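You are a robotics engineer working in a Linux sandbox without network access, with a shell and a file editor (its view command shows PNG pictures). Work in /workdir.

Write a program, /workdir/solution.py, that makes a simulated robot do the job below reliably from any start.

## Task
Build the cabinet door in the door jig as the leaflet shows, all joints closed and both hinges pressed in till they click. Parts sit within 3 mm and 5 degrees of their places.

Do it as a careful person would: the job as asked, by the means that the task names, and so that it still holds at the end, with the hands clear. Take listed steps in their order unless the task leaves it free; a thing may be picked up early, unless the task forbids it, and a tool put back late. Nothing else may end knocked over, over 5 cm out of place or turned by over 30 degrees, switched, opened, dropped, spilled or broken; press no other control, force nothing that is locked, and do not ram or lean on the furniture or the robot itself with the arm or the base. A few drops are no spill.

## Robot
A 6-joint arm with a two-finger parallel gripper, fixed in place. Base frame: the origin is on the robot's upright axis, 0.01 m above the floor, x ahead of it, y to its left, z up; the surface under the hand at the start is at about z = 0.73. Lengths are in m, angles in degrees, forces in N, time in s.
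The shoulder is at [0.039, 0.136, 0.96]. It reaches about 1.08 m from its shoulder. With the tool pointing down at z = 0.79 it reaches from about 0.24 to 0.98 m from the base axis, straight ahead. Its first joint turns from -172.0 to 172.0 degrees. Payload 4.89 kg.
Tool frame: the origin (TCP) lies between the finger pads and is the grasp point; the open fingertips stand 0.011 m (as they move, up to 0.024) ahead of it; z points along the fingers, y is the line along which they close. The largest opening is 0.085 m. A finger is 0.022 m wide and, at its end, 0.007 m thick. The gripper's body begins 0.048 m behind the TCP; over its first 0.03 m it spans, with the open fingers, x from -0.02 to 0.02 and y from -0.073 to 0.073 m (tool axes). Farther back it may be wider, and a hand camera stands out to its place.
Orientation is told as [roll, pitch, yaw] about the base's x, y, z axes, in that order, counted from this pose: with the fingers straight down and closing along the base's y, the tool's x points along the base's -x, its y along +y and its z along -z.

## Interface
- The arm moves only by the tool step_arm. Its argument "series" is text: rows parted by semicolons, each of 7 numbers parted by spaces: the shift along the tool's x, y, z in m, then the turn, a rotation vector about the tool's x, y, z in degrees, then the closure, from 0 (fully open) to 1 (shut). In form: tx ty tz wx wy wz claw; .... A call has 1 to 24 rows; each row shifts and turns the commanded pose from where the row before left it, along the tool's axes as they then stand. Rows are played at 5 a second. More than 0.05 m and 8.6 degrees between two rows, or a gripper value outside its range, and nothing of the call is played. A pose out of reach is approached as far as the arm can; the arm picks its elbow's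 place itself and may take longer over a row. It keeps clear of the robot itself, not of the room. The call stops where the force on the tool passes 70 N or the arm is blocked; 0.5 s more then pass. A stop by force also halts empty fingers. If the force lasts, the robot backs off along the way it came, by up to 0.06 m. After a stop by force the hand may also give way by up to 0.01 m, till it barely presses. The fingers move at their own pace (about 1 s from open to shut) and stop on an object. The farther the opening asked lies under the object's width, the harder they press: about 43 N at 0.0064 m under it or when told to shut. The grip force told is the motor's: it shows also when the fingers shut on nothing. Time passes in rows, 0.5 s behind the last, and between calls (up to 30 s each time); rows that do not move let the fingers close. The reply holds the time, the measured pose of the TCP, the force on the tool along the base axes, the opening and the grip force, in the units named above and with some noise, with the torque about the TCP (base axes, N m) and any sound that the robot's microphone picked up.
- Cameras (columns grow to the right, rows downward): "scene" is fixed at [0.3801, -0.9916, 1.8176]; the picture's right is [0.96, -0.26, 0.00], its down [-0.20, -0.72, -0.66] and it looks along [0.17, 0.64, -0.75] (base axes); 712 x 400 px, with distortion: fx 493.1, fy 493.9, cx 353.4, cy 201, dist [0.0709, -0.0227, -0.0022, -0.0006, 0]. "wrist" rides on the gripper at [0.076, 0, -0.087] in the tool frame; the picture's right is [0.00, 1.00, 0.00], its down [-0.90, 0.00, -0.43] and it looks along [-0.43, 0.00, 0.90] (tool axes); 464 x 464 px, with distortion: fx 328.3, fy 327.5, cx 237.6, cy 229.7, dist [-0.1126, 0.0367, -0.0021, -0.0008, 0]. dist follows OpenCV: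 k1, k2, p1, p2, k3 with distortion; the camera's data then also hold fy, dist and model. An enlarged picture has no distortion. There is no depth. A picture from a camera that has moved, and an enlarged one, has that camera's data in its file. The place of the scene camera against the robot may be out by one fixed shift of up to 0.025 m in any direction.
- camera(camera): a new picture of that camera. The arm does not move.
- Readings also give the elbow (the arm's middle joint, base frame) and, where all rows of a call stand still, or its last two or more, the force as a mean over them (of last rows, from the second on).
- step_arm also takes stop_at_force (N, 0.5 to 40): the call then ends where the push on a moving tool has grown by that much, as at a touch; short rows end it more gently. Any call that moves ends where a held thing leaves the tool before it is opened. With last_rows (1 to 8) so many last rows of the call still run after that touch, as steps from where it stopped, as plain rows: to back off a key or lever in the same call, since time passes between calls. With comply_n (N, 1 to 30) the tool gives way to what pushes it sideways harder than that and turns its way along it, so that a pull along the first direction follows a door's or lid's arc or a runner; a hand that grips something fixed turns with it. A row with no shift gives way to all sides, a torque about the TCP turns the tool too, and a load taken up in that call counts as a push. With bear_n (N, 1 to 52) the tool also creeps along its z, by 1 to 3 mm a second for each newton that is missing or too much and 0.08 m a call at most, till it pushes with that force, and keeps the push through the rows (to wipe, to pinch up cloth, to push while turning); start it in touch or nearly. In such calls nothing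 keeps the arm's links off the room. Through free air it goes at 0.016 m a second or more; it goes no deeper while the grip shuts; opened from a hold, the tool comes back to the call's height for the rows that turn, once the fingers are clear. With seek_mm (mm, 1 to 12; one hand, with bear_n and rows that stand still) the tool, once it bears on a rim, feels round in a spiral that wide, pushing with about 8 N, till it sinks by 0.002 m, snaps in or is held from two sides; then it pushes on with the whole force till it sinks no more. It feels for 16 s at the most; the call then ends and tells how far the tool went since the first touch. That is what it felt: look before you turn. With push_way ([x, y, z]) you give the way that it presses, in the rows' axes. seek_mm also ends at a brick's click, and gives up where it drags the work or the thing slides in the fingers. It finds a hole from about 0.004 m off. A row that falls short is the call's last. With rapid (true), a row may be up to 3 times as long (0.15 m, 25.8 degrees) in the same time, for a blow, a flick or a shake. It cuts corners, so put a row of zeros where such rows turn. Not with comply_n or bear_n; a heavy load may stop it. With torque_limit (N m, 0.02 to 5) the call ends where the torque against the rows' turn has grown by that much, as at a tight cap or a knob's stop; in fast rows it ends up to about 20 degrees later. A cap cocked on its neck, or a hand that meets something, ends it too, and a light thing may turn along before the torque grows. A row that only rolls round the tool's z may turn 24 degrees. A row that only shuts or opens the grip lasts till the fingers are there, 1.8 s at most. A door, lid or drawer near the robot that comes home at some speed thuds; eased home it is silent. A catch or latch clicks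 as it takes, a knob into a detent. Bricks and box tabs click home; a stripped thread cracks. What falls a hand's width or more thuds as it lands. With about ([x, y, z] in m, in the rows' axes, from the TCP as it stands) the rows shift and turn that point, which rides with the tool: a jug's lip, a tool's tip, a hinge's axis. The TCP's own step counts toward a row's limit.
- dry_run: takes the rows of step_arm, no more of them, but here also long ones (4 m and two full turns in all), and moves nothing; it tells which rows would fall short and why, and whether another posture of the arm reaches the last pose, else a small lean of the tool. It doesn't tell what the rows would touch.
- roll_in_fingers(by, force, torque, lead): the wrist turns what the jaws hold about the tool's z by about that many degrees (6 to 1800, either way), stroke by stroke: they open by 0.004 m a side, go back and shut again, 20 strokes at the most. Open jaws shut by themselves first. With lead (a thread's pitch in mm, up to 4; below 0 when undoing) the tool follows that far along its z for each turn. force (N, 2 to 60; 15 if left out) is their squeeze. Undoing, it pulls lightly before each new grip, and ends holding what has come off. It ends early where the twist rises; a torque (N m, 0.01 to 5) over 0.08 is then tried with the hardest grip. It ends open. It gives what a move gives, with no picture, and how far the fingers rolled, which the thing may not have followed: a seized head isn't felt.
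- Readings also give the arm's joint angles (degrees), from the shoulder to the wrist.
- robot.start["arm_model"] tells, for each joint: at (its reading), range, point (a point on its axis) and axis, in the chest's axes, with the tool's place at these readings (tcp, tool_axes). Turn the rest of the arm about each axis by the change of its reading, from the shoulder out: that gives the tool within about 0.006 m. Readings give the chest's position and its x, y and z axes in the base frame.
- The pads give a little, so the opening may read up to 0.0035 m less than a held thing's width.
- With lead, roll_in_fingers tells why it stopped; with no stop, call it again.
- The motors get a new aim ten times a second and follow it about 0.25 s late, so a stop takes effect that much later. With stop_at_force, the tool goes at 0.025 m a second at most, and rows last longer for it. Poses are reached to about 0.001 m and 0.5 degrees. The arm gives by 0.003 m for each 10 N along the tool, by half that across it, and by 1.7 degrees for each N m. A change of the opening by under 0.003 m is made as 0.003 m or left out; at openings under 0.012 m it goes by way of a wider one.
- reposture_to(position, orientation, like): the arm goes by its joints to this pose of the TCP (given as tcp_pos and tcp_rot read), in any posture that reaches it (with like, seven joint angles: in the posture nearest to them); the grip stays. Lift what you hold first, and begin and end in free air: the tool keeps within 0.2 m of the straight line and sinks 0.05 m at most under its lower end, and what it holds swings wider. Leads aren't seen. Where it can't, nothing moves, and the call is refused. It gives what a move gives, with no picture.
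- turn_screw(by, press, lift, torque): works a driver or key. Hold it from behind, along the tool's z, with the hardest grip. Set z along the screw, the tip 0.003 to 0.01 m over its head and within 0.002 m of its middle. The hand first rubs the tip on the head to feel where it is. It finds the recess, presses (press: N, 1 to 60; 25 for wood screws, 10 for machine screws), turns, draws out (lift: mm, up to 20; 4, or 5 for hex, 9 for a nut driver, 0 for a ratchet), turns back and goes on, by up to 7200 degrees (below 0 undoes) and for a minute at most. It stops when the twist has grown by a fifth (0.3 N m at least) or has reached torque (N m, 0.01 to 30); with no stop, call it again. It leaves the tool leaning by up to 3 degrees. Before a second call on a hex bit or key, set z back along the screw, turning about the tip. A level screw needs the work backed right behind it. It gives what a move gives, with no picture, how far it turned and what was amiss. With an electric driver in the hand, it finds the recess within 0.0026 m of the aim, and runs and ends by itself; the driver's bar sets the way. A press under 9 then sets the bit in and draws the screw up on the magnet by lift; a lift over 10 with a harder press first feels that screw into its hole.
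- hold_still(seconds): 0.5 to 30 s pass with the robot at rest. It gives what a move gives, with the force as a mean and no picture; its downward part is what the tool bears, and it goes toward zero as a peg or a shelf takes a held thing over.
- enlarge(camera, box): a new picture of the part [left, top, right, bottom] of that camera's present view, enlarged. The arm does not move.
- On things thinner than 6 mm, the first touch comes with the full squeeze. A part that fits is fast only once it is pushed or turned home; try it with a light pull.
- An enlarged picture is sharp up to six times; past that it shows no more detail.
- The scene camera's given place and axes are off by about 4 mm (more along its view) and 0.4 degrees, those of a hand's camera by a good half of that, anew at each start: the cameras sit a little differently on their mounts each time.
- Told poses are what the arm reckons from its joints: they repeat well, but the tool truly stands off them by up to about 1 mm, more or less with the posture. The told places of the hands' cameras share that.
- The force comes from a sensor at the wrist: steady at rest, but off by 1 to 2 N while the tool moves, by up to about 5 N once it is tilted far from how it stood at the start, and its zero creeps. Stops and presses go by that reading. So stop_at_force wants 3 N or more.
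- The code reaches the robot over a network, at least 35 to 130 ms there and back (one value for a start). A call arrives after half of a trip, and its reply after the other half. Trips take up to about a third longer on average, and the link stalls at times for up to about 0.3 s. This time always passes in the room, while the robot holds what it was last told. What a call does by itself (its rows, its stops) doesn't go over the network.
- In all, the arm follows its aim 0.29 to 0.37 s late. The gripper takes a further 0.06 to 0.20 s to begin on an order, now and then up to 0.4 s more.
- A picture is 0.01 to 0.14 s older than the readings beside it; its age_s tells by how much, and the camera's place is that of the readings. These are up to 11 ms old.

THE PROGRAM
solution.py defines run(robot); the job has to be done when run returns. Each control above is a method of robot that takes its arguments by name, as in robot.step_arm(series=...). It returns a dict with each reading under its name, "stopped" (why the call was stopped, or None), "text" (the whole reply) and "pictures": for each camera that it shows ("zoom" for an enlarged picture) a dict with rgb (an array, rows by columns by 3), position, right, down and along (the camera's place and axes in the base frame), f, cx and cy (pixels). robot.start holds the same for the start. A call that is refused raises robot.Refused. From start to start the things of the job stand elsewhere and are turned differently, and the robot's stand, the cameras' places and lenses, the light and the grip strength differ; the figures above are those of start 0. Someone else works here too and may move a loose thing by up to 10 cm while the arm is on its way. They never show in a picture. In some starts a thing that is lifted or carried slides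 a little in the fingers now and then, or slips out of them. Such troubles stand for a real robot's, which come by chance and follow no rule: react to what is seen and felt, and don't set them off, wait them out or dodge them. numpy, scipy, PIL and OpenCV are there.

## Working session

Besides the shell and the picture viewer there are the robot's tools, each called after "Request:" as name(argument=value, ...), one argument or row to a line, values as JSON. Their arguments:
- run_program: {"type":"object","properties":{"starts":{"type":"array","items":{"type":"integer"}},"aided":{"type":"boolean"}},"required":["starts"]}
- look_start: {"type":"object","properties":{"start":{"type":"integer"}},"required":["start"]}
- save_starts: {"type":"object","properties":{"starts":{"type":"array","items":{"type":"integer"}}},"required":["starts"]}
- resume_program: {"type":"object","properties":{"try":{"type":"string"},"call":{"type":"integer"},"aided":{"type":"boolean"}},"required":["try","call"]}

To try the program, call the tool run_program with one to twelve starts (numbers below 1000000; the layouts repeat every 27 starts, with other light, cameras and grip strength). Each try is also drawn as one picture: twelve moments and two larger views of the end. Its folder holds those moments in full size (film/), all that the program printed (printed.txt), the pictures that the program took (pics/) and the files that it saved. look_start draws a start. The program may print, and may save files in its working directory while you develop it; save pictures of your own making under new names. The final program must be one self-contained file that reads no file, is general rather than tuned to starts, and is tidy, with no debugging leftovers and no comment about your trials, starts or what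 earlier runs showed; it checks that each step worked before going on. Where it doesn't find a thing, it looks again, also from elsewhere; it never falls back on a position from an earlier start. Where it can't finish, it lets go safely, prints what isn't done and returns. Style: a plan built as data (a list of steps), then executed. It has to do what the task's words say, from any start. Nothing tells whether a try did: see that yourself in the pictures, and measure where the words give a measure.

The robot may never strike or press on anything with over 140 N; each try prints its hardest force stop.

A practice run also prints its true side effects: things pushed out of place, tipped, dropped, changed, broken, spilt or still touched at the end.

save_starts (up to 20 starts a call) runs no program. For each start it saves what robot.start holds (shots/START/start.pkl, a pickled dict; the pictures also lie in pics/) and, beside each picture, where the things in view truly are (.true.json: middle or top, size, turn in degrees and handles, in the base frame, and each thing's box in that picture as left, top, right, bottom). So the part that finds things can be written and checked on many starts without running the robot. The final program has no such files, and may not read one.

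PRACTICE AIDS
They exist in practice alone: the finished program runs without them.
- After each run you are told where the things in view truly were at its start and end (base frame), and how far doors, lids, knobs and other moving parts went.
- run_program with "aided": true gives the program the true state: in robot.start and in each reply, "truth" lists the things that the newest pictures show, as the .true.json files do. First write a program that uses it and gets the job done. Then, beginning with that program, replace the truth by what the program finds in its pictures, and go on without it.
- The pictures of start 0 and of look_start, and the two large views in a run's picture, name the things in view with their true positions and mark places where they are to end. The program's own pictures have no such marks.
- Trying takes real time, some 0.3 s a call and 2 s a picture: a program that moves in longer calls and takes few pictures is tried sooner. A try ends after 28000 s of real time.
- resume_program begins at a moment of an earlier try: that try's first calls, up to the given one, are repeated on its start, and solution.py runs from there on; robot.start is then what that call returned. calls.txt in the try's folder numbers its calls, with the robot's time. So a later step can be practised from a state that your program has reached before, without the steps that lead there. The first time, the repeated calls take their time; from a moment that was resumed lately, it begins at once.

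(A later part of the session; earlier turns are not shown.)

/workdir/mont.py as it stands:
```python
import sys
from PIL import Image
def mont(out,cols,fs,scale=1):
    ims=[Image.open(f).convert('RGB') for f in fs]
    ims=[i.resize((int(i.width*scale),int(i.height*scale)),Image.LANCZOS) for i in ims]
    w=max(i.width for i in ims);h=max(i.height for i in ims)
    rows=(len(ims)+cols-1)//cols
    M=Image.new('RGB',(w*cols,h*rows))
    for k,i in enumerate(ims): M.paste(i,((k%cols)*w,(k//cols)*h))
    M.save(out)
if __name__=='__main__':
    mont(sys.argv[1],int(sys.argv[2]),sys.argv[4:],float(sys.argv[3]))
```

```bash
cd /workdir
mkdir -p src; cat > src/a_math.py <<'E'
"""Builds the cabinet door of the leaflet upright in the door jig.

Things are found by fitting their edges to pictures of the hand camera. The door's frame has its
origin on the jig's floor, X along the jig (to the right as seen from the hinge side), Y away from
the hinge side and Z up; each part's own frame lies as it does in the finished door.
"""
import itertools
from collections import namedtuple

import cv2
import numpy as np
from scipy.spatial import ConvexHull
from scipy.spatial.transform import Rotation

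MM = 0.001
X, Y, Z = np.eye(3)


class Setback(Exception):
    """A step did not work out, but it may be tried again."""


class GiveUp(Exception):
    """The job cannot be finished."""


# ---------------------------------------------------------------- poses

def pose(rotation=None, place=(0, 0, 0)):
    T = np.eye(4)
    if rotation is not None:
        T[:3, :3] = rotation
    T[:3, 3] = place
    return T


def shift(x=0.0, y=0.0, z=0.0):
    return pose(place=(x, y, z))


def turn(axis, degrees):
    return pose(cv2.Rodrigues(np.radians(degrees) * np.asarray(axis, float))[0])


def twist(six):
    """The pose for a shift and a rotation vector (radians)."""
    return pose(cv2.Rodrigues(np.array(six[3:], float))[0], six[:3])


def untwist(T):
    return np.r_[T[:3, 3], Rotation.from_matrix(T[:3, :3]).as_rotvec()]


def inv(T):
    return pose(T[:3, :3].T, -T[:3, :3].T @ T[:3, 3])


def apply(T, points):
    return np.asarray(points) @ T[:3, :3].T + T[:3, 3]


def moved(T, vector):
    """T shifted by a vector of the outer frame."""
    return pose(T[:3, :3], T[:3, 3] + vector)


def apart(A, B):
    """Distance (m) and angle (degrees) between two poses."""
    cosine = (np.trace(A[:3, :3].T @ B[:3, :3]) - 1) / 2
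    return np.linalg.norm(A[:3, 3] - B[:3, 3]), np.degrees(np.arccos(np.clip(cosine, -1, 1)))


def between(A, B, share):
    return A @ twist(share * untwist(inv(A) @ B))


def line(A, B, step, step_degrees=7.0):
    """Poses from A (left out) to B, at most a step apart."""
    distance, angle = apart(A, B)
    count = max(1, int(np.ceil(max(distance / step, angle / step_degrees) - 1e-6)))
    return [between(A, B, (i + 1) / count) for i in range(count)]


def unit(vector):
    return vector / np.linalg.norm(vector, axis=-1, keepdims=True)


def heading(vector):
    return np.degrees(np.arctan2(vector[1], vector[0]))


def tool_down(yaw=0.0, pitch=0.0):
    """The tool pointing down, pitched toward its camera's side and then yawed."""
    return turn(Z, yaw) @ turn(Y, pitch + 180)


E
cat > src/b_shapes.py <<'E'
# ---------------------------------------------------------------- shapes

class Solid:
    """A convex piece, given by its corners in mm."""

    def __init__(self, corners):
        self.corners = np.asarray(corners, float) * MM
        self.hull = ConvexHull(self.corners)
        self.planes = np.unique(self.hull.equations.round(7), axis=0)
        low, high = self.corners.min(0), self.corners.max(0)
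        self.middle, self.half = (low + high) / 2, (high - low) / 2

    def edges(self):
        """(end, end, normal, normal) of each edge."""
        hull = self.hull
        for i, neighbours in enumerate(hull.neighbors):
            for k, j in enumerate(neighbours):
                n1, n2 = hull.equations[i, :3], hull.equations[j, :3]
                if i < j and n1 @ n2 < 0.9999:
                    a, b = self.corners[np.delete(hull.simplices[i], k)]
                    yield a, b, n1, n2

    def holds(self, points):
        return (points @ self.planes[:, :3].T + self.planes[:, 3]).max(1) < 1e-6


def block(x, y, z):
    """A box over three ranges in mm; a single number is a width about zero."""
    spans = [(-s / 2, s / 2) if np.isscalar(s) else s for s in (x, y, z)]
    return Solid(list(itertools.product(*spans)))


def layers(*rectangles):
    """A solid through rectangles, each (x range, y range, z) as for block."""
    corners = []
    for x, y, z in rectangles:
        spans = [(-s / 2, s / 2) if np.isscalar(s) else s for s in (x, y)]
        corners += itertools.product(*spans, [z])
    return Solid(corners)


def ring(x, y, z, diameter, sides=24):
    """Points of a circle about an axis along Y."""
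    angles = np.arange(sides) * 2 * np.pi / sides
    return [(x + diameter / 2 * np.cos(a), y, z + diameter / 2 * np.sin(a)) for a in angles]


def hidden_by(planes, eye, points):
    """Which points lie behind the convex solid of these planes, as seen from the eye."""
    at_eye = planes[:, :3] @ eye + planes[:, 3] + 0.15 * MM
    rate = (points - eye) @ planes[:, :3].T
    rate = np.where(np.abs(rate) < 1e-12, 1e-12, rate)
    crossing = -at_eye / rate
    enter = np.where(rate < 0, crossing, 0).max(1)
    leave = np.where(rate > 0, crossing, 1).min(1)
    return np.maximum(enter, 0) < np.minimum(leave, 1)


class Shape:
    """A rigid thing made of solids, with outlines (polygon, normal) drawn on its faces.

    It keeps points along all edges, with each edge's direction and the normals of its two faces.
    """

    def __init__(self, name, colour, solids, outlines=(), twins=(), spacing=4.0):
        self.name, self.colour, self.solids = name, colour, solids
        self.twins = [np.eye(4)] + [turn(axis, 180) for axis in twins]
        self.corners = np.vstack([s.corners for s in solids])
        self.middle = (self.corners.min(0) + self.corners.max(0)) / 2
        self.radius = np.linalg.norm(self.corners - self.middle, axis=1).max()
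        samples = []
        for solid in solids:
            own = np.vstack([self._along(*edge, spacing) for edge in solid.edges()])
            samples.append(own[self._exposed(own, [s for s in solids if s is not solid])])
        for polygon, normal in outlines:
            ends = np.asarray(polygon, float) * MM
            samples += [self._along(a, b, normal, normal, spacing) for a, b in zip(ends, np.roll(ends, 1, 0))]
        self.points, self.tangents, self.normals1, self.normals2 = np.hsplit(np.vstack(samples), 4)
        bend = (self.normals1 * self.normals2).sum(1)
        self.drawn = bend > 0.99999
        self.sharp = self.drawn | (bend < 0.8)

    @staticmethod
    def _along(a, b, n1, n2, spacing):
        count = max(1, round(np.linalg.norm(b - a) / (spacing * MM)))
        points = a + np.outer((np.arange(count) + 0.5) / count, b - a)
        return np.c_[points, np.tile(np.r_[unit(b - a), n1, n2], (count, 1))]

    @staticmethod
    def _exposed(samples, others):
        """False where an edge is only a seam against another solid."""
        points, _, n1, n2 = np.hsplit(samples, 4)
        bend = (n1 * n2).sum(1, keepdims=True)
        keep = np.ones(len(points), bool)
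        for own, other in ((n1, n2), (n2, n1)):
            probe = points + 0.2 * MM * unit(other - bend * own) - 0.02 * MM * own
            for solid in others:
                keep &= ~solid.holds(probe)
        return keep


E
cat > src/d_arm.py <<'E'
# ---------------------------------------------------------------- the arm

OPEN = 0.0851
CAMERA = pose(np.array([[0, -0.9026, -0.4305], [1, 0, 0], [0, -0.4305, 0.9026]]), (0.076, 0, -0.0865))


def finger_reach(gap):
    """How far the fingertips stand ahead of the TCP at this opening."""
    return min(0.0243, np.sqrt(0.0571 ** 2 - (gap / 2 - 0.005) ** 2) - 0.032)


class Kinematics:
    """Joint angles (degrees) against tool poses, elbow up and wrist not flipped."""

    def __init__(self, start):
        model = start["arm_model"]
        point, axis = np.array(model["point"]), np.array(model["axis"])
        sideways = axis[1]

        def length(a, b):
            return np.linalg.norm(np.cross(point[b] - point[a], sideways))

        self.shoulder = point[0] + start["chest position"]
        self.upper, self.fore, self.wrist = length(1, 3), length(3, 4), length(5, 6)
        self.offset = (point[6] - point[0]) @ sideways
        self.hand = (model["tcp"] - point[5]) @ axis[6]
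        self.low, self.high = np.delete(np.array(model["range"]), 2, 0).T + [[4], [-4]]
        self.low[2], self.high[2] = 14, 150
        self.low[3], self.high[3] = 15, 250
        self.low[4], self.high[4] = 22, 158

    def angles(self, T):
        """The joint angles for a tool pose, or None where it is out of easy reach."""
        w = T[:3, 3] - self.hand * T[:3, 2] - self.shoulder
        span = np.hypot(w[0], w[1])
        if span < 0.22:
            return None
        base = heading(w) - np.degrees(np.arcsin(self.offset / span))
        M = turn(Z, -base)[:3, :3] @ T[:3, :3] * [-1, 1, -1]
        lean, swing, roll = np.arctan2(M[0, 2], M[2, 2]), -np.arcsin(np.clip(M[1, 2], -1, 1)), np.arctan2(M[1, 0], M[1, 1])
        out = np.sqrt(span ** 2 - self.offset ** 2) - self.wrist * np.cos(lean)
        up = w[2] + self.wrist * np.sin(lean)
        cosine = (out ** 2 + up ** 2 - self.upper ** 2 - self.fore ** 2) / (2 * self.upper * self.fore)
        if abs(cosine) > 1:
            return None
        elbow = np.arccos(cosine)
        lift = np.arctan2(out, up) - np.arctan2(self.fore * np.sin(elbow), self.upper + self.fore * cosine)
        q = np.r_[base, np.degrees([lift, elbow, lift + elbow - lean, np.pi / 2 - swing, -roll])]
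        return q if np.all(q >= self.low) and np.all(q <= self.high) else None

    def frames(self, q):
        """The frames of the shoulder, the elbow, the first and the last wrist joint, and the tool."""
        shoulder = moved(turn(Z, q[0]) @ turn(Y, q[1]), self.shoulder)
        elbow = shoulder @ shift(z=self.upper) @ turn(Y, q[2])
        first = elbow @ shift(z=self.fore) @ turn(Y, -q[3])
        last = first @ shift(self.wrist, self.offset) @ turn(X, 90 - q[4])
        return shoulder, elbow, first, last, last @ shift(z=-self.hand) @ tool_down(-q[5])

    def tool(self, q):
        return self.frames(q)[-1]

    def balls(self, q):
        """Middles and radii of balls that cover the arm's links."""
        _, elbow, first, last, _ = self.frames(q)
        middles = [apply(elbow, [(0, y, 0) for y in (0, 0.07, 0.14)]),
                   apply(elbow, [(0, 0.007, z) for z in np.linspace(0.06, self.fore, 8)]),
                   apply(first, [(0, -0.015, 0), (0, 0.07, 0), (-0.015, self.offset, 0), (0.05, self.offset, 0)]),
                   apply(last, [(0, 0, 0.015), (0, 0, -0.04)])]
        return np.vstack(middles), np.r_[[0.07] * 3, [0.052] * 14]


class Arm:
    """Plays tool poses as rows and keeps track of the commanded pose."""

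    def __init__(self, robot):
        self.robot = robot
        self.kinematics = Kinematics(robot.start)
        self.reading = robot.start
        self.aim = self.at
        self.opening = self.gap
        self.heard = ""

    @property
    def at(self):
        rotation = Rotation.from_euler("xyz", self.reading["tcp_rot"], degrees=True).as_matrix()
        return pose(rotation * [-1, 1, -1], self.reading["tcp_pos"])

    @property
    def gap(self):
        return self.reading["finger_gap"]

    @property
    def force(self):
        return np.array(self.reading["ft_force"])

    @property
    def angles(self):
        return np.delete(self.reading["joint angles"], 2)

    def play(self, poses, rest=0, **options):
        """Go through the poses, one a row, then rest for some rows. True if nothing stopped the arm."""
        poses = list(poses) + [poses[-1]] * rest
        closure = np.clip(1 - self.opening / OPEN, 0, 1)
        for first in range(0, len(poses), 24):
            rows, way = [], [self.aim]
            for T in poses[first:first + 24]:
                step = untwist(inv(way[-1]) @ T)
                move, spin = step[:3].round(4), np.degrees(step[3:]).round(1)
                rows.append(" ".join(f"{v:.4f}" for v in (*move, *spin, closure)))
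                way.append(way[-1] @ twist(np.r_[move, np.radians(spin)]))
            self.reading = self.robot.step_arm(series="; ".join(rows), **options)
            self.heard += self.reading["text"]
            self.aim = way[-1]
            halted = bool(self.reading["stopped"]) or "out of reach" in self.reading["text"]
            if halted:
                self.aim = self._nearest(way)
            distance, angle = apart(self.aim, self.at)
            give = np.linalg.norm(self.force) / 10
            if distance > (2.5 + 4 * give) * MM or angle > 1.2 + give:
                self.aim = self.at
            if halted:
                return False
        return True

    def _nearest(self, way):
        here = self.at
        fine = [way[0]] + [T for a, b in zip(way, way[1:]) for T in line(a, b, 0.3 * MM, 0.2)]
        return min(fine, key=lambda T: np.dot(apart(T, here), (1, MM)))

    def go(self, T, step=0.04, rest=0, **options):
        return self.play(line(self.aim, T, step), rest, **options)

    def wait(self, rows=2):
        self.play([self.aim] * rows)

    def set_opening(self, gap):
        self.opening = gap
        self.wait(2)

    def settle(self, T, points, weights=(1, 1, 0.4), tolerance=0.3 * MM):
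        """Bring these points of the tool frame exactly where pose T puts them.

        The arm drops very small changes of its aim, so each try comes in from a step aside on all axes.
        """
        correction = np.zeros(6)
        for attempt in range(7):
            aim = T @ twist(correction)
            aside = moved(pose(turn(np.ones(3), 1.2)[:3, :3] @ aim[:3, :3], aim[:3, 3]), np.array([-2.5, 2.5, 3]) * MM)
            self.play(line(self.aim, aside, 0.02) + [aside, aim], rest=3)
            miss = np.linalg.norm((apply(self.at, points) - apply(T, points)) * weights, axis=1).max()
            if miss < tolerance * (1 + attempt / 5):
                return
            correction += 0.5 * untwist(inv(self.at) @ T)


E
cat > dev_survey.py <<'E'
import pickle
def run(robot):
    arm=Arm(robot); K=arm.kinematics
    print(K.__dict__)
    out=[]
    def look(T,tag):
        q=K.angles(T)
        if q is None: print('unreachable',tag); return
        q0=arm.angles; n=int(np.abs(q-q0).max()/3)+2
        ps=[]; last=arm.aim
        for i in range(n):
            P=K.tool(q0+(q-q0)*(i+1)/n); ps+=line(last,P,.045,8); last=P
        arm.play(ps,rest=2)
        r=robot.enlarge(camera='wrist',box=[0,0,464,464])
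        out.append(dict(tag=tag,pic=r['pictures']['zoom'],gap=arm.gap,truth=r.get('truth'),at=arm.at,dq=arm.angles-q))
    def cam(p,yaw,pitch):
        T=tool_down(yaw,pitch); return moved(T,np.array(p)-apply(T,CAMERA[:3,3]))
    for y in (.36,.1,-.16,-.42): look(cam((.52,y,1.17),0,12),'s')
    for y in (-.40,-.15,.1,.33): look(cam((.68,y,1.14),0,4),'s')
    tr={t['name']:t for o in out for t in o['truth']}
    c=np.array(tr['plain stile']['centre'])+[0.02,0,0]
    for yaw,pitch,d in ((-90,0,.36),(-150,20,.33),(0,-15,.36),(0,22,.36),(90,0,.36),(140,20,.33)):
        T=tool_down(yaw,pitch); look(cam(c-d*(T@CAMERA)[:3,2],yaw,pitch),'c')
    pickle.dump(dict(views=out,start=robot.start),open('survey.pkl','wb'))
E
cat src/a_math.py src/b_shapes.py src/d_arm.py dev_survey.py > solution.py
```

```text
(no output)
```

Request:
run_program(
  starts=[0,1,4,5,7,11],
  aided=true,
)

```text
start 0: the program ran to its end; ended at 70 s after 31 calls; force stops 0; side effects: none; picture: runs/008_start0/film.png
truly, at the start (base frame, m): plain stile middle [0.677, -0.087, 0.755], turned -90.0 degrees; end rail middle [0.8, 0.35, 0.74], turned 81.0 degrees; end rail middle [0.872, 0.219, 0.74], turned 16.0 degrees; center rail middle [0.581, 0.094, 0.75], turned -166.0 degrees; door slat middle [0.554, -0.495, 0.76], turned -84.0 degrees; door slat middle [0.59, -0.492, 0.76], turned -84.0 degrees; door slat middle [0.626, -0.489, 0.76], turned -84.0 degrees; door slat middle [0.662, -0.483, 0.76], turned -84.0 degrees; door slat middle [0.698, -0.482, 0.76], turned -84.0 degrees; door slat middle [0.733, -0.474, 0.76], turned -84.0 degrees; door slat middle [0.769, -0.473, 0.76], turned -84.0 degrees; door slat middle [0.805, -0.471, 0.76], turned -84.0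 degrees; hinge stile middle [0.582, -0.076, 0.74], turned -76.0 degrees; cup hinge middle [0.544, 0.377, 0.74], turned 21.0 degrees; cup hinge middle [0.65, 0.367, 0.74], turned 50.0 degrees; rail block middle [0.731, 0.209, 0.746], turned -78.0 degrees
truly, at the end (base frame, m): plain stile middle [0.677, -0.087, 0.755], turned -90.0 degrees; end rail middle [0.8, 0.35, 0.74], turned 81.0 degrees; end rail middle [0.872, 0.219, 0.74], turned 16.0 degrees; center rail middle [0.581, 0.094, 0.75], turned -166.0 degrees; door slat middle [0.554, -0.495, 0.76], turned -84.0 degrees; door slat middle [0.59, -0.492, 0.76], turned -84.0 degrees; door slat middle [0.626, -0.489, 0.76], turned -84.0 degrees; door slat middle [0.662, -0.483, 0.76], turned -84.0 degrees; door slat middle [0.698, -0.482, 0.76], turned -84.0 degrees; door slat middle [0.733, -0.474, 0.76], turned -84.0 degrees; door slat middle [0.769, -0.473, 0.76], turned -84.0 degrees; door slat middle [0.805, -0.471, 0.76], turned -84.0 degrees; hinge stile middle [0.582, -0.076, 0.74], turned -76.0 degrees; cup hinge middle [0.65, 0.367, 0.74], turned 50.0 degrees; rail block middle [0.731, 0.209, 0.746], turned -78.0 degrees; door leaflet middle [1.067, -0.007, 0.863], turned -81.0 degrees
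{'shoulder': array([5.99e-02, 1.00e-04, 9.60e-01]), 'upper': np.float64(0.425004634568692), 'fore': np.float64(0.39200572238573367), 'wrist': np.float64(0.14142549457928053), 'offset': np.float64(0.13391604000000001), 'hand': np.float64(0.24204582), 'low': array([-166.,  -91.,   14.,   15.,   22., -171.]), 'high': array([166., 108., 150., 250., 158., 171.])}

start 1: the program ran to its end; ended at 71 s after 32 calls; force stops 0; side effects: none; picture: runs/008_start1/film.png
truly, at the start (base frame, m): plain stile middle [0.644, -0.046, 0.755], turned -84.0 degrees; end rail middle [0.513, 0.39, 0.74], turned 9.0 degrees; end rail middle [0.832, -0.045, 0.748], turned 133.0 degrees; center rail middle [0.684, -0.032, 0.74], turned -175.0 degrees; door slat middle [0.595, -0.364, 0.76], turned -90.0 degrees; door slat middle [0.631, -0.365, 0.76], turned -90.0 degrees; door slat middle [0.667, -0.366, 0.76], turned -90.0 degrees; door slat middle [0.703, -0.364, 0.76], turned -90.0 degrees; door slat middle [0.739, -0.367, 0.76], turned -90.0 degrees; door slat middle [0.775, -0.363, 0.76], turned -90.0 degrees; door slat middle [0.811, -0.366, 0.76], turned -90.0 degrees; door slat middle [0.847, -0.368, 0.76], turned -90.0 degrees; hinge stile middle [0.531, -0.039, 0.74], turned -85.0 degrees; cup hinge middle [0.517, 0.285, 0.74], turned -105.0 degrees; cup hinge middle [0.811, 0.358, 0.74], turned 32.0 degrees; rail block middle [0.668, 0.23, 0.746], turned -90.0 degrees
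truly, at the end (base frame, m): plain stile middle [0.644, -0.046, 0.755], turned -84.0 degrees; end rail middle [0.513, 0.39, 0.74], turned 9.0 degrees; end rail middle [0.832, -0.045, 0.748], turned 133.0 degrees; center rail middle [0.684, -0.032, 0.74], turned -175.0 degrees; door slat middle [0.595, -0.364, 0.76], turned -90.0 degrees; door slat middle [0.631, -0.365, 0.76], turned -90.0 degrees; door slat middle [0.667, -0.366, 0.76], turned -90.0 degrees; door slat middle [0.703, -0.364, 0.76], turned -90.0 degrees; door slat middle [0.739, -0.367, 0.76], turned -90.0 degrees; door slat middle [0.775, -0.363, 0.76], turned -90.0 degrees; door slat middle [0.847, -0.368, 0.76], turned -90.0 degrees; hinge stile middle [0.531, -0.039, 0.74], turned -85.0 degrees; cup hinge middle [0.517, 0.285, 0.74], turned -105.0 degrees; cup hinge middle [0.811, 0.358, 0.74], turned 32.0 degrees; rail block middle [0.668, 0.23, 0.746], turned -90.0 degrees; slat block middle [0.721, -0.365, 0.741], turned -90.0 degrees
{'shoulder': array([0.06, 0.  , 0.96]), 'upper': np.float64(0.42496191700453767), 'fore': np.float64(0.39201612855217116), 'wrist': np.float64(0.14144202436882186), 'offset': np.float64(0.13392936000000003), 'hand': np.float64(0.24200954000000002), 'low': array([-166.,  -91.,   14.,   15.,   22., -171.]), 'high': array([166., 108., 150., 250., 158., 171.])}

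start 4: the program ran to its end; ended at 73 s after 33 calls; force stops 0; side effects: none; picture: runs/008_start4/film.png
truly, at the start (base frame, m): plain stile middle [0.705, -0.205, 0.76], turned -84.0 degrees; end rail middle [0.927, -0.008, 0.745], turned 152.0 degrees; end rail middle [0.9, -0.173, 0.752], turned 83.0 degrees; center rail middle [0.741, -0.169, 0.752], turned 9.0 degrees; door slat middle [0.682, -0.513, 0.765], turned -88.0 degrees; door slat middle [0.718, -0.513, 0.765], turned -88.0 degrees; door slat middle [0.754, -0.512, 0.765], turned -88.0 degrees; door slat middle [0.79, -0.509, 0.765], turned -88.0 degrees; door slat middle [0.826, -0.511, 0.765], turned -88.0 degrees; door slat middle [0.862, -0.505, 0.765], turned -88.0 degrees; door slat middle [0.898, -0.507, 0.765], turned -88.0 degrees; door slat middle [0.934, -0.508, 0.765], turned -88.0 degrees; hinge stile middle [0.598, -0.22, 0.745], turned 90.0 degrees; cup hinge middle [0.747, 0.24, 0.745], turned -159.0 degrees; cup hinge middle [0.599, 0.056, 0.745], turned 20.0 degrees
truly, at the end (base frame, m): plain stile middle [0.705, -0.205, 0.76], turned -84.0 degrees; end rail middle [0.927, -0.008, 0.745], turned 152.0 degrees; end rail middle [0.9, -0.173, 0.752], turned 83.0 degrees; center rail middle [0.741, -0.169, 0.752], turned 9.0 degrees; door slat middle [0.682, -0.513, 0.765], turned -88.0 degrees; door slat middle [0.718, -0.513, 0.765], turned -88.0 degrees; door slat middle [0.754, -0.512, 0.765], turned -88.0 degrees; door slat middle [0.79, -0.509, 0.765], turned -88.0 degrees; door slat middle [0.826, -0.511, 0.765], turned -88.0 degrees; door slat middle [0.862, -0.505, 0.765], turned -88.0 degrees; door slat middle [0.898, -0.507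, 0.765], turned -88.0 degrees; door slat middle [0.934, -0.508, 0.765], turned -88.0 degrees; hinge stile middle [0.598, -0.22, 0.745], turned 90.0 degrees; cup hinge middle [0.747, 0.24, 0.745], turned -159.0 degrees; cup hinge middle [0.599, 0.056, 0.745], turned 20.0 degrees; rail block middle [0.797, 0.088, 0.751], turned -100.0 degrees
{'shoulder': array([0.0598, 0.    , 0.9598]), 'upper': np.float64(0.42498498826151787), 'fore': np.float64(0.392009172459676), 'wrist': np.float64(0.14143961853628564), 'offset': np.float64(0.13364934999999997), 'hand': np.float64(0.2420367), 'low': array([-166.,  -91.,   14.,   15.,   22., -171.]), 'high': array([166., 108., 150., 250., 158., 171.])}

start 5: the program ran to its end; ended at 68 s after 32 calls; force stops 0; side effects: none; picture: runs/008_start5/film.png
truly, at the start (base frame, m): plain stile middle [0.747, -0.165, 0.759], turned 100.0 degrees; end rail middle [0.903, -0.098, 0.752], turned -62.0 degrees; end rail middle [0.752, 0.027, 0.759], turned -169.0 degrees; center rail middle [0.805, 0.351, 0.743], turned -13.0 degrees; door slat middle [0.624, -0.439, 0.764], turned -93.0 degrees; door slat middle [0.66, -0.442, 0.764], turned -93.0 degrees; door slat middle [0.696, -0.445, 0.764], turned -93.0 degrees; door slat middle [0.732, -0.445, 0.764], turned -93.0 degrees; door slat middle [0.768, -0.45, 0.764], turned -93.0 degrees; door slat middle [0.804, -0.448, 0.764], turned -93.0 degrees; door slat middle [0.84, -0.454, 0.764], turned -93.0 degrees; door slat middle [0.876, -0.458, 0.764], turned -93.0 degrees; hinge stile middle [0.642, -0.148, 0.743], turned -88.0 degrees; cup hinge middle [0.879, 0.341, 0.744], turned 127.0 degrees; cup hinge middle [0.646, 0.392, 0.744], turned 16.0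 degrees
truly, at the end (base frame, m): plain stile middle [0.747, -0.165, 0.759], turned 100.0 degrees; end rail middle [0.903, -0.098, 0.752], turned -62.0 degrees; end rail middle [0.752, 0.027, 0.759], turned -169.0 degrees; center rail middle [0.805, 0.351, 0.743], turned -13.0 degrees; door slat middle [0.624, -0.439, 0.764], turned -93.0 degrees; door slat middle [0.66, -0.442, 0.764], turned -93.0 degrees; door slat middle [0.696, -0.445, 0.764], turned -93.0 degrees; door slat middle [0.732, -0.445, 0.764], turned -93.0 degrees; door slat middle [0.768, -0.45, 0.764], turned -93.0 degrees; door slat middle [0.804, -0.448, 0.764], turned -93.0 degrees; door slat middle [0.84, -0.454, 0.764], turned -93.0 degrees; door slat middle [0.876, -0.458, 0.764], turned -93.0 degrees; hinge stile middle [0.642, -0.148, 0.743], turned -88.0 degrees; slat block middle [0.75, -0.448, 0.745], turned -93.0 degrees; rail block middle [0.781, 0.182, 0.75], turned -86.0 degrees; door leaflet middle [1.142, -0.001, 0.866], turned -88.0 degrees
{'shoulder': array([0.0601, 0.    , 0.9602]), 'upper': np.float64(0.4249943389777878), 'fore': np.float64(0.39206375375393687), 'wrist': np.float64(0.14135279088142688), 'offset': np.float64(0.13412836), 'hand': np.float64(0.24206592), 'low': array([-166.,  -91.,   14.,   15.,   22., -171.]), 'high': array([166., 108., 150., 250., 158., 171.])}

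start 7: the program ran to its end; ended at 64 s after 33 calls; force stops 0; side effects: none; picture: runs/008_start7/film.png
truly, at the start (base frame, m): plain stile middle [0.771, -0.08, 0.77], turned -82.0 degrees; end rail middle [0.639, 0.235, 0.754], turned 11.0 degrees; end rail middle [0.921, 0.294, 0.754], turned -162.0 degrees; center rail middle [0.727, 0.367, 0.754], turned 88.0 degrees; door slat middle [0.719, -0.424, 0.775], turned -86.0 degrees; door slat middle [0.755, -0.423, 0.775], turned -86.0 degrees; door slat middle [0.791, -0.421, 0.775], turned -86.0 degrees; door slat middle [0.827, -0.416, 0.775], turned -86.0 degrees; door slat middle [0.863, -0.417, 0.775], turned -86.0 degrees; door slat middle [0.898, -0.409, 0.775], turned -86.0 degrees; door slat middle [0.935, -0.41, 0.775], turned -86.0 degrees; door slat middle [0.971, -0.409, 0.775], turned -86.0 degrees; hinge stile middle [0.644, -0.082, 0.754], turned -89.0 degrees; cup hinge middle [0.681, 0.426, 0.755], turned 88.0 degrees; cup hinge middle [0.908, 0.116, 0.783], turned 54.0 degrees
truly, at the end (base frame, m): plain stile middle [0.771, -0.08, 0.77], turned -82.0 degrees; end rail middle [0.639, 0.235, 0.754], turned 11.0 degrees; end rail middle [0.921, 0.294, 0.754], turned -162.0 degrees; center rail middle [0.727, 0.367, 0.754], turned 88.0 degrees; door slat middle [0.719, -0.424, 0.775], turned -86.0 degrees; door slat middle [0.755, -0.423, 0.775], turned -86.0 degrees; door slat middle [0.791, -0.421, 0.775], turned -86.0 degrees; door slat middle [0.827, -0.416, 0.775], turned -86.0 degrees; door slat middle [0.863, -0.417, 0.775], turned -86.0 degrees; door slat middle [0.898, -0.409, 0.775], turned -86.0 degrees; door slat middle [0.935, -0.41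, 0.775], turned -86.0 degrees; door slat middle [0.971, -0.409, 0.775], turned -86.0 degrees; hinge stile middle [0.644, -0.082, 0.754], turned -89.0 degrees; cup hinge middle [0.681, 0.426, 0.755], turned 88.0 degrees; cup hinge middle [0.908, 0.116, 0.783], turned 54.0 degrees; door leaflet middle [1.133, -0.032, 0.878], turned -72.0 degrees
{'shoulder': array([0.0602, 0.    , 0.96  ]), 'upper': np.float64(0.42499515673658117), 'fore': np.float64(0.39196259265226163), 'wrist': np.float64(0.14138448339908877), 'offset': np.float64(0.13399004), 'hand': np.float64(0.24205928000000002), 'low': array([-166.,  -91.,   14.,   15.,   22., -171.]), 'high': array([166., 108., 150., 250., 158., 171.])}

start 11: the program ran to its end; ended at 66 s after 32 calls; force stops 0; side effects: none; picture: runs/008_start11/film.png
truly, at the start (base frame, m): plain stile middle [0.609, 0.025, 0.767], turned -97.0 degrees; end rail middle [0.871, 0.057, 0.752], turned 155.0 degrees; end rail middle [0.83, 0.026, 0.771], turned -147.0 degrees; center rail middle [0.702, -0.015, 0.764], turned -162.0 degrees; door slat middle [0.526, -0.328, 0.772], turned -118.0 degrees; door slat middle [0.557, -0.346, 0.772], turned -118.0 degrees; door slat middle [0.589, -0.364, 0.772], turned -118.0 degrees; door slat middle [0.621, -0.379, 0.772], turned -118.0 degrees; door slat middle [0.651, -0.399, 0.772], turned -118.0 degrees; door slat middle [0.685, -0.412, 0.772], turned -118.0 degrees; door slat middle [0.715, -0.432, 0.772], turned -118.0 degrees; door slat middle [0.746, -0.451, 0.772], turned -118.0 degrees; hinge stile middle [0.535, -0.035, 0.752], turned -94.0 degrees; cup hinge middle [0.549, 0.305, 0.752], turned 155.0 degrees; cup hinge middle [0.629, 0.462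, 0.752], turned 41.0 degrees
truly, at the end (base frame, m): plain stile middle [0.609, 0.025, 0.767], turned -97.0 degrees; end rail middle [0.871, 0.057, 0.752], turned 155.0 degrees; end rail middle [0.83, 0.026, 0.771], turned -147.0 degrees; center rail middle [0.702, -0.015, 0.764], turned -162.0 degrees; door slat middle [0.526, -0.328, 0.772], turned -118.0 degrees; door slat middle [0.557, -0.346, 0.772], turned -118.0 degrees; door slat middle [0.589, -0.364, 0.772], turned -118.0 degrees; door slat middle [0.621, -0.379, 0.772], turned -118.0 degrees; door slat middle [0.651, -0.399, 0.772], turned -118.0 degrees; door slat middle [0.685, -0.412, 0.772], turned -118.0 degrees; door slat middle [0.715, -0.432, 0.772], turned -118.0 degrees; door slat middle [0.746, -0.451, 0.772], turned -118.0 degrees; hinge stile middle [0.535, -0.035, 0.752], turned -94.0 degrees; cup hinge middle [0.549, 0.305, 0.752], turned 155.0 degrees; rail block middle [0.786, 0.229, 0.758], turned -109.0 degrees
{'shoulder': array([0.0599, 0.    , 0.96  ]), 'upper': np.float64(0.4250280341008431), 'fore': np.float64(0.3920405873496817), 'wrist': np.float64(0.14140883348559807), 'offset': np.float64(0.13387696999999998), 'hand': np.float64(0.24204275000000003), 'low': array([-166.,  -91.,   14.,   15.,   22., -171.]), 'high': array([166., 108., 150., 250., 158., 171.])}
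```

```bash
cd /workdir; ls runs
```

```text
001_start0
003_start0
004_start0
005_start0
006_start0
007_start0
008_start0
008_start1
008_start11
008_start4
008_start5
008_start7
```

```bash
cd /workdir; python3 - <<'E'
s=open('src/d_arm.py').read()
s=s.replace("""        self.upper, self.fore, self.wrist = length(1, 3), length(3, 4), length(5, 6)
""","""        self.upper, self.fore = length(1, 3), length(3, 4)
        self.wrist = (point[5] - point[6]) @ axis[5]
""")
open('src/d_arm.py','w').write(s)
E
cat > t/m1.py <<'E'
import pickle,numpy as np,cv2
exec(open('src/a_math.py').read())
from PIL import Image, ImageDraw
def load(f):
    r=pickle.load(open(f,'rb')); return r,list(r['pictures'].values())[0]
def proj(c,P):
    v=P-c['position']; z=v@c['along']; return np.stack([c['cx']+c['f']*(v@c['right'])/z,c['cy']+c['f']*(v@c['down'])/z],-1)
def ortho(c,O,ex,ey,xr,yr,res,grid=10):
    xs=np.arange(*xr,res);ys=np.arange(*yr,res)
    P=O+xs[None,:,None]*ex*MM+ys[:,None,None]*ey*MM
    uv=proj(c,P).astype(np.float32)
    im=cv2.remap(c['rgb'],uv[...,0],uv[...,1],cv2.INTER_CUBIC)
    im=Image.fromarray((255*(im/255.)**.7).astype(np.uint8)); d=ImageDraw.Draw(im,'RGBA')
    for x in range(int(np.ceil(xr[0]/grid))*grid,xr[1],grid): d.line([((x-xr[0])/res,0),((x-xr[0])/res,im.height)],fill=(0,255,255,70)); d.text(((x-xr[0])/res+1,0),str(x),fill=(255,255,0))
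    for y in range(int(np.ceil(yr[0]/grid))*grid,yr[1],grid): d.line([(0,(y-yr[0])/res),(im.width,(y-yr[0])/res)],fill=(0,255,255,70)); d.text((0,(y-yr[0])/res+1),str(y),fill=(255,255,0))
    return im
if __name__=='__main__':
    for i,n in enumerate(['g0','g0.35','g0.75','gside']):
        r,c=load(f'runs/005_start0/{n}.pkl'); p,R=r['tool']
        ortho(c,p,R[:,0 if n=='gside' else 1],R[:,2],(-100,120),(-190,50),1/3).save(f't/o{i}.png')
    # pixel convention
    a=load('runs/005_start0/pz1.pkl')[1]; b=load('runs/005_start0/pzz.pkl')[1]
    print(a['f'],a['cx'],a['cy'],b['f'],b['cx'],b['cy'],b['along'],a['along'])
    u,v=np.meshgrid(np.arange(464.),np.arange(464.))
    for off in (0,.5):
        P=b['position']+(b['along']+((u+off-b['cx'])/b['f'])[...,None]*b['right']+((v+off-b['cy'])/b['f'])[...,None]*b['down'])
        uv=(proj(a,P)-off).astype(np.float32); w=cv2.remap(a['rgb'],uv[...,0],uv[...,1],cv2.INTER_CUBIC)
        M=np.eye(2,3,dtype=np.float32); print(off,cv2.findTransformECC(w[...,1].astype(np.float32),b['rgb'][...,1].astype(np.float32),M,cv2.MOTION_AFFINE)[1])
    d=pickle.load(open('runs/008_start0/survey.pkl','rb'))
    Ts=[untwist(inv(v['at'])@pose(np.c_[v['pic']['right'],v['pic']['down'],v['pic']['along']],v['pic']['position'])) for v in d['views']]
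    print(twist(np.mean(Ts,0)).round(4),np.std(Ts,0))
    for s in (1,4,5,7,11):
        d=pickle.load(open(f'runs/008_start{s}/survey.pkl','rb'))
        Ts=[untwist(inv(v['at'])@pose(np.c_[v['pic']['right'],v['pic']['down'],v['pic']['along']],v['pic']['position'])) for v in d['views']]
        print(np.mean(Ts,0).round(4),[d['views'][0]['pic'][k] for k in('f','cx','cy')])
E
python3 t/m1.py; python3 mont.py t/a.png 2 1 t/o[0-3].png
```

```text
300.2 237.0 227.8 731.0 202.3 417.8 [ 0.2705  0.0016 -0.9627] [ 0.2704  0.0017 -0.9627]
0 [[ 9.9966598e-01 -4.9718358e-03  2.3775337e+00]
 [-1.1201114e-04  9.9805158e-01  8.0999434e-01]]
0.5 [[ 9.9966085e-01 -4.8165461e-03  1.6262687e+00]
 [-8.7154745e-05  9.9809194e-01  7.7875197e-02]]
[[ 4.000e-04 -9.025e-01 -4.306e-01  7.550e-02]
 [ 1.000e+00  4.000e-04 -0.000e+00  3.000e-04]
 [ 2.000e-04 -4.306e-01  9.025e-01 -8.610e-02]
 [ 0.000e+00  0.000e+00  0.000e+00  1.000e+00]] [0.00014869 0.00016813 0.00012212 0.00050721 0.00063045 0.00048297]
[ 7.5400e-02  3.0000e-04 -8.6200e-02 -3.4860e-01 -3.4910e-01  1.5423e+00] [300.2, 237.0, 227.8]
[ 7.5400e-02  2.0000e-04 -8.6200e-02 -3.4960e-01 -3.4820e-01  1.5431e+00] [300.2, 237.0, 227.8]
[ 7.5500e-02  3.0000e-04 -8.6300e-02 -3.4790e-01 -3.4810e-01  1.5423e+00] [300.2, 237.0, 227.8]
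[ 7.5400e-02  4.0000e-04 -8.6200e-02 -3.4800e-01 -3.4830e-01  1.5434e+00] [300.2, 237.0, 227.8]
[ 7.5400e-02  3.0000e-04 -8.6200e-02 -3.4940e-01 -3.4800e-01  1.5422e+00] [300.2, 237.0, 227.8]
```

View /workdir/t/a.png

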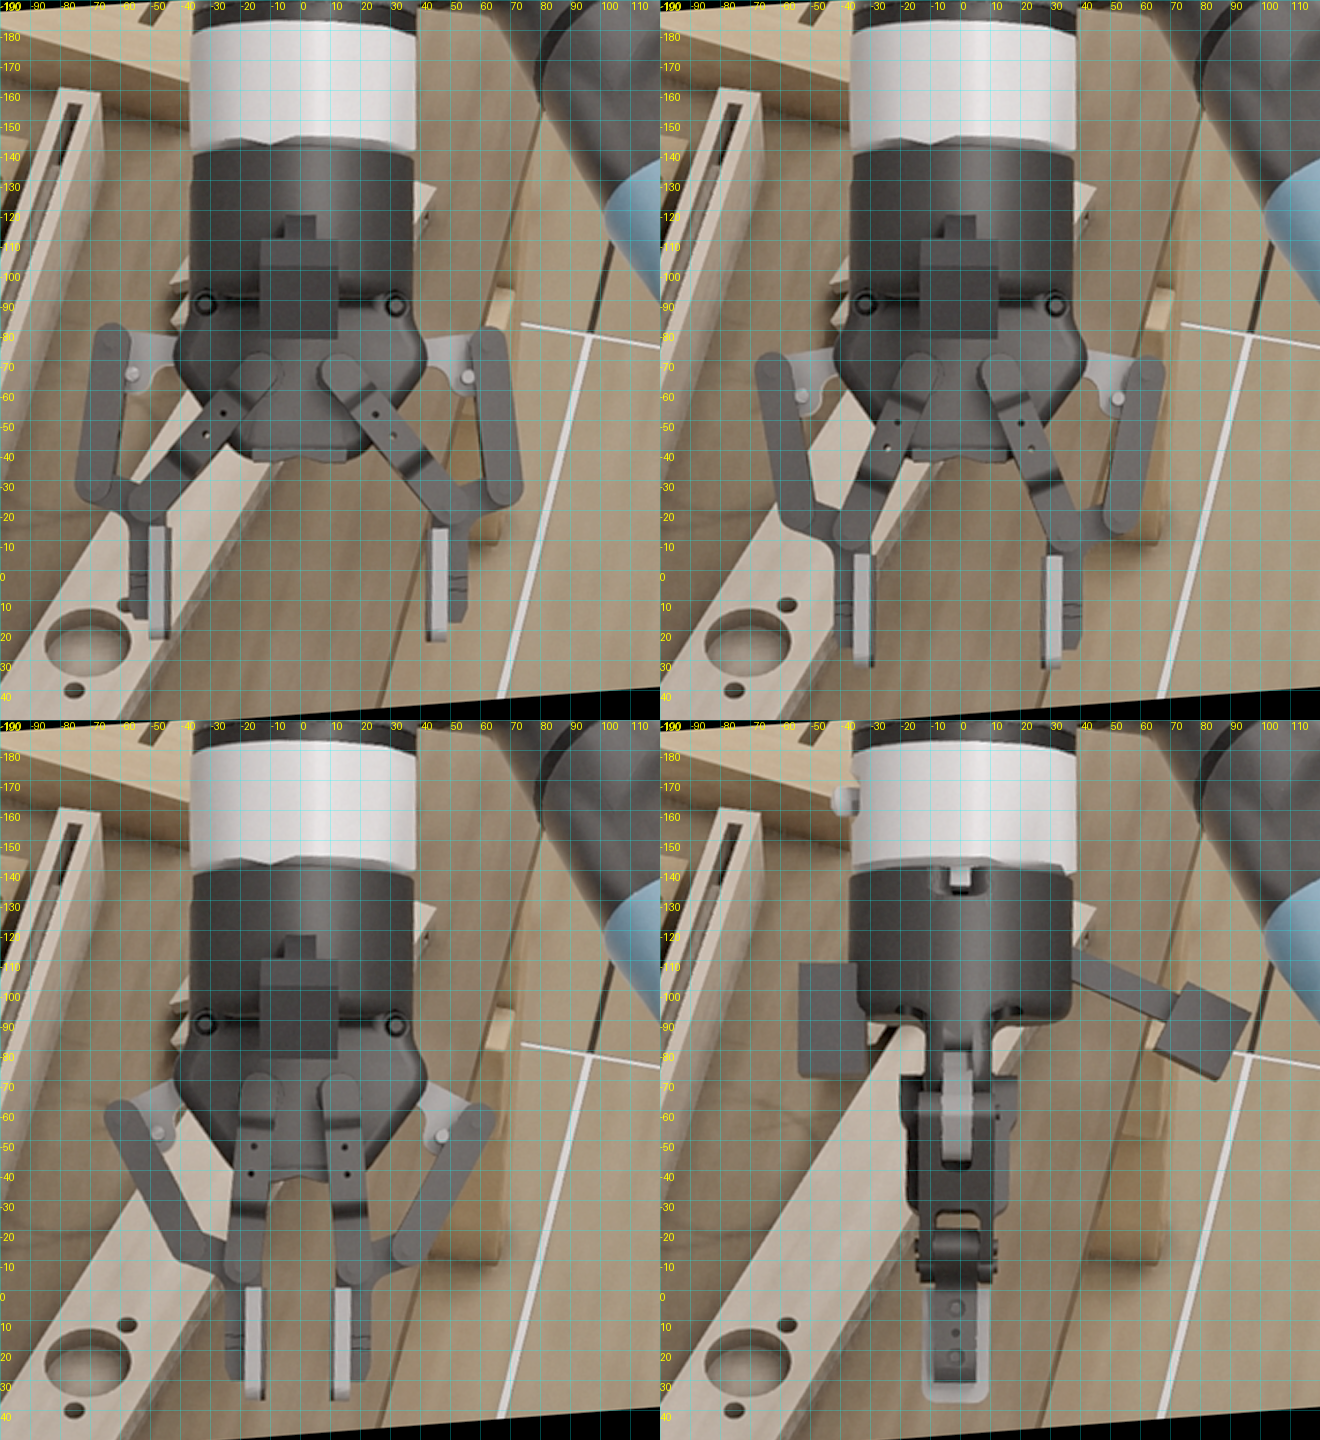

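```bash
cd /workdir; cat > t/m2.py <<'E'
exec(open('t/m1.py').read().split("if __name__")[0])
prs=[('004_start0/s0','004_start0/st0'),('004_start0/s1','004_start0/st1'),('004_start0/r0','004_start0/rt0'),('004_start0/r1','004_start0/rt1'),('004_start0/r2','004_start0/rt2'),('005_start0/pz1','005_start0/pzz')]
for A,B in prs:
    a=load(f'runs/{A}.pkl')[1]; b=load(f'runs/{B}.pkl')[1]
    u,v=np.meshgrid(np.arange(464.),np.arange(464.)); k=b['f']/a['f']
    P=b['position']+.3*(b['along']+((u-b['cx'])/b['f'])[...,None]*b['right']+((v-b['cy'])/b['f'])[...,None]*b['down'])
    uv=(proj(a,P)).astype(np.float32); w=cv2.remap(a['rgb'].astype(np.float32),uv[...,0],uv[...,1],cv2.INTER_CUBIC,borderMode=cv2.BORDER_REPLICATE)
    M=np.eye(2,3,dtype=np.float32); M=cv2.findTransformECC(cv2.GaussianBlur(w[...,1],(0,0),2)[20:-20,20:-20],cv2.GaussianBlur(b['rgb'][...,1].astype(np.float32),(0,0),2.3)[20:-20,20:-20],M,cv2.MOTION_TRANSLATION)[1]
    print(A,k,M[:,2],M[:,2]/(k-1))
# jig, stile, hinge orthos
r,c=load('runs/004_start0/j0.pkl'); a=np.radians(-87.5); ex=np.array([np.cos(a),np.sin(a),0]); ey=np.array([-ex[1],ex[0],0])
ortho(c,np.array([.752,-.09,.772]),ex,ey,(-240,-80),(-60,60),1/5).save('t/o0.png')
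r,c=load('runs/004_start0/k2.pkl'); ortho(c,np.array([.752,-.09,.772]),ex,ey,(80,240),(-60,60),1/5).save('t/o1.png')
r,c=load('runs/004_start0/h2.pkl'); R=(turn(Z,21)@turn(X,16))[:3,:3]
ortho(c,np.array([.544,.377,.74])+R@[0,.0245,0],R[:,0],-R[:,2],(-40,40),(-30,30),1/10,5).save('t/o2.png')
r,c=load('runs/004_start0/h1.pkl'); ortho(c,np.array([.544,.377,.74])+R@[-.009,.0265,0],R[:,1],-R[:,2],(-70,15),(-30,30),1/9.4,5).save('t/o3.png')
E
python3 t/m2.py; python3 mont.py t/a.png 2 1 t/o[0-3].png
```

```text
004_start0/s0 2.441460510649557 [0.36144644 0.12498057] [0.25075015 0.08670413]
004_start0/s1 2.441460510649557 [1.4996841 1.2852706] [1.040392   0.89164466]
004_start0/r0 3.122538649308381 [0.6185372 0.9034476] [0.29141387 0.42564484]
004_start0/r1 2.5500406834825062 [ 0.52990425 -1.0185591 ] [ 0.34186473 -0.65711766]
004_start0/r2 3.0074753652735304 [1.4915599 1.0190551] [0.74300283 0.5076302 ]
005_start0/pz1 2.435043304463691 [0.6859413  0.04863684] [0.47799343 0.03389224]
```

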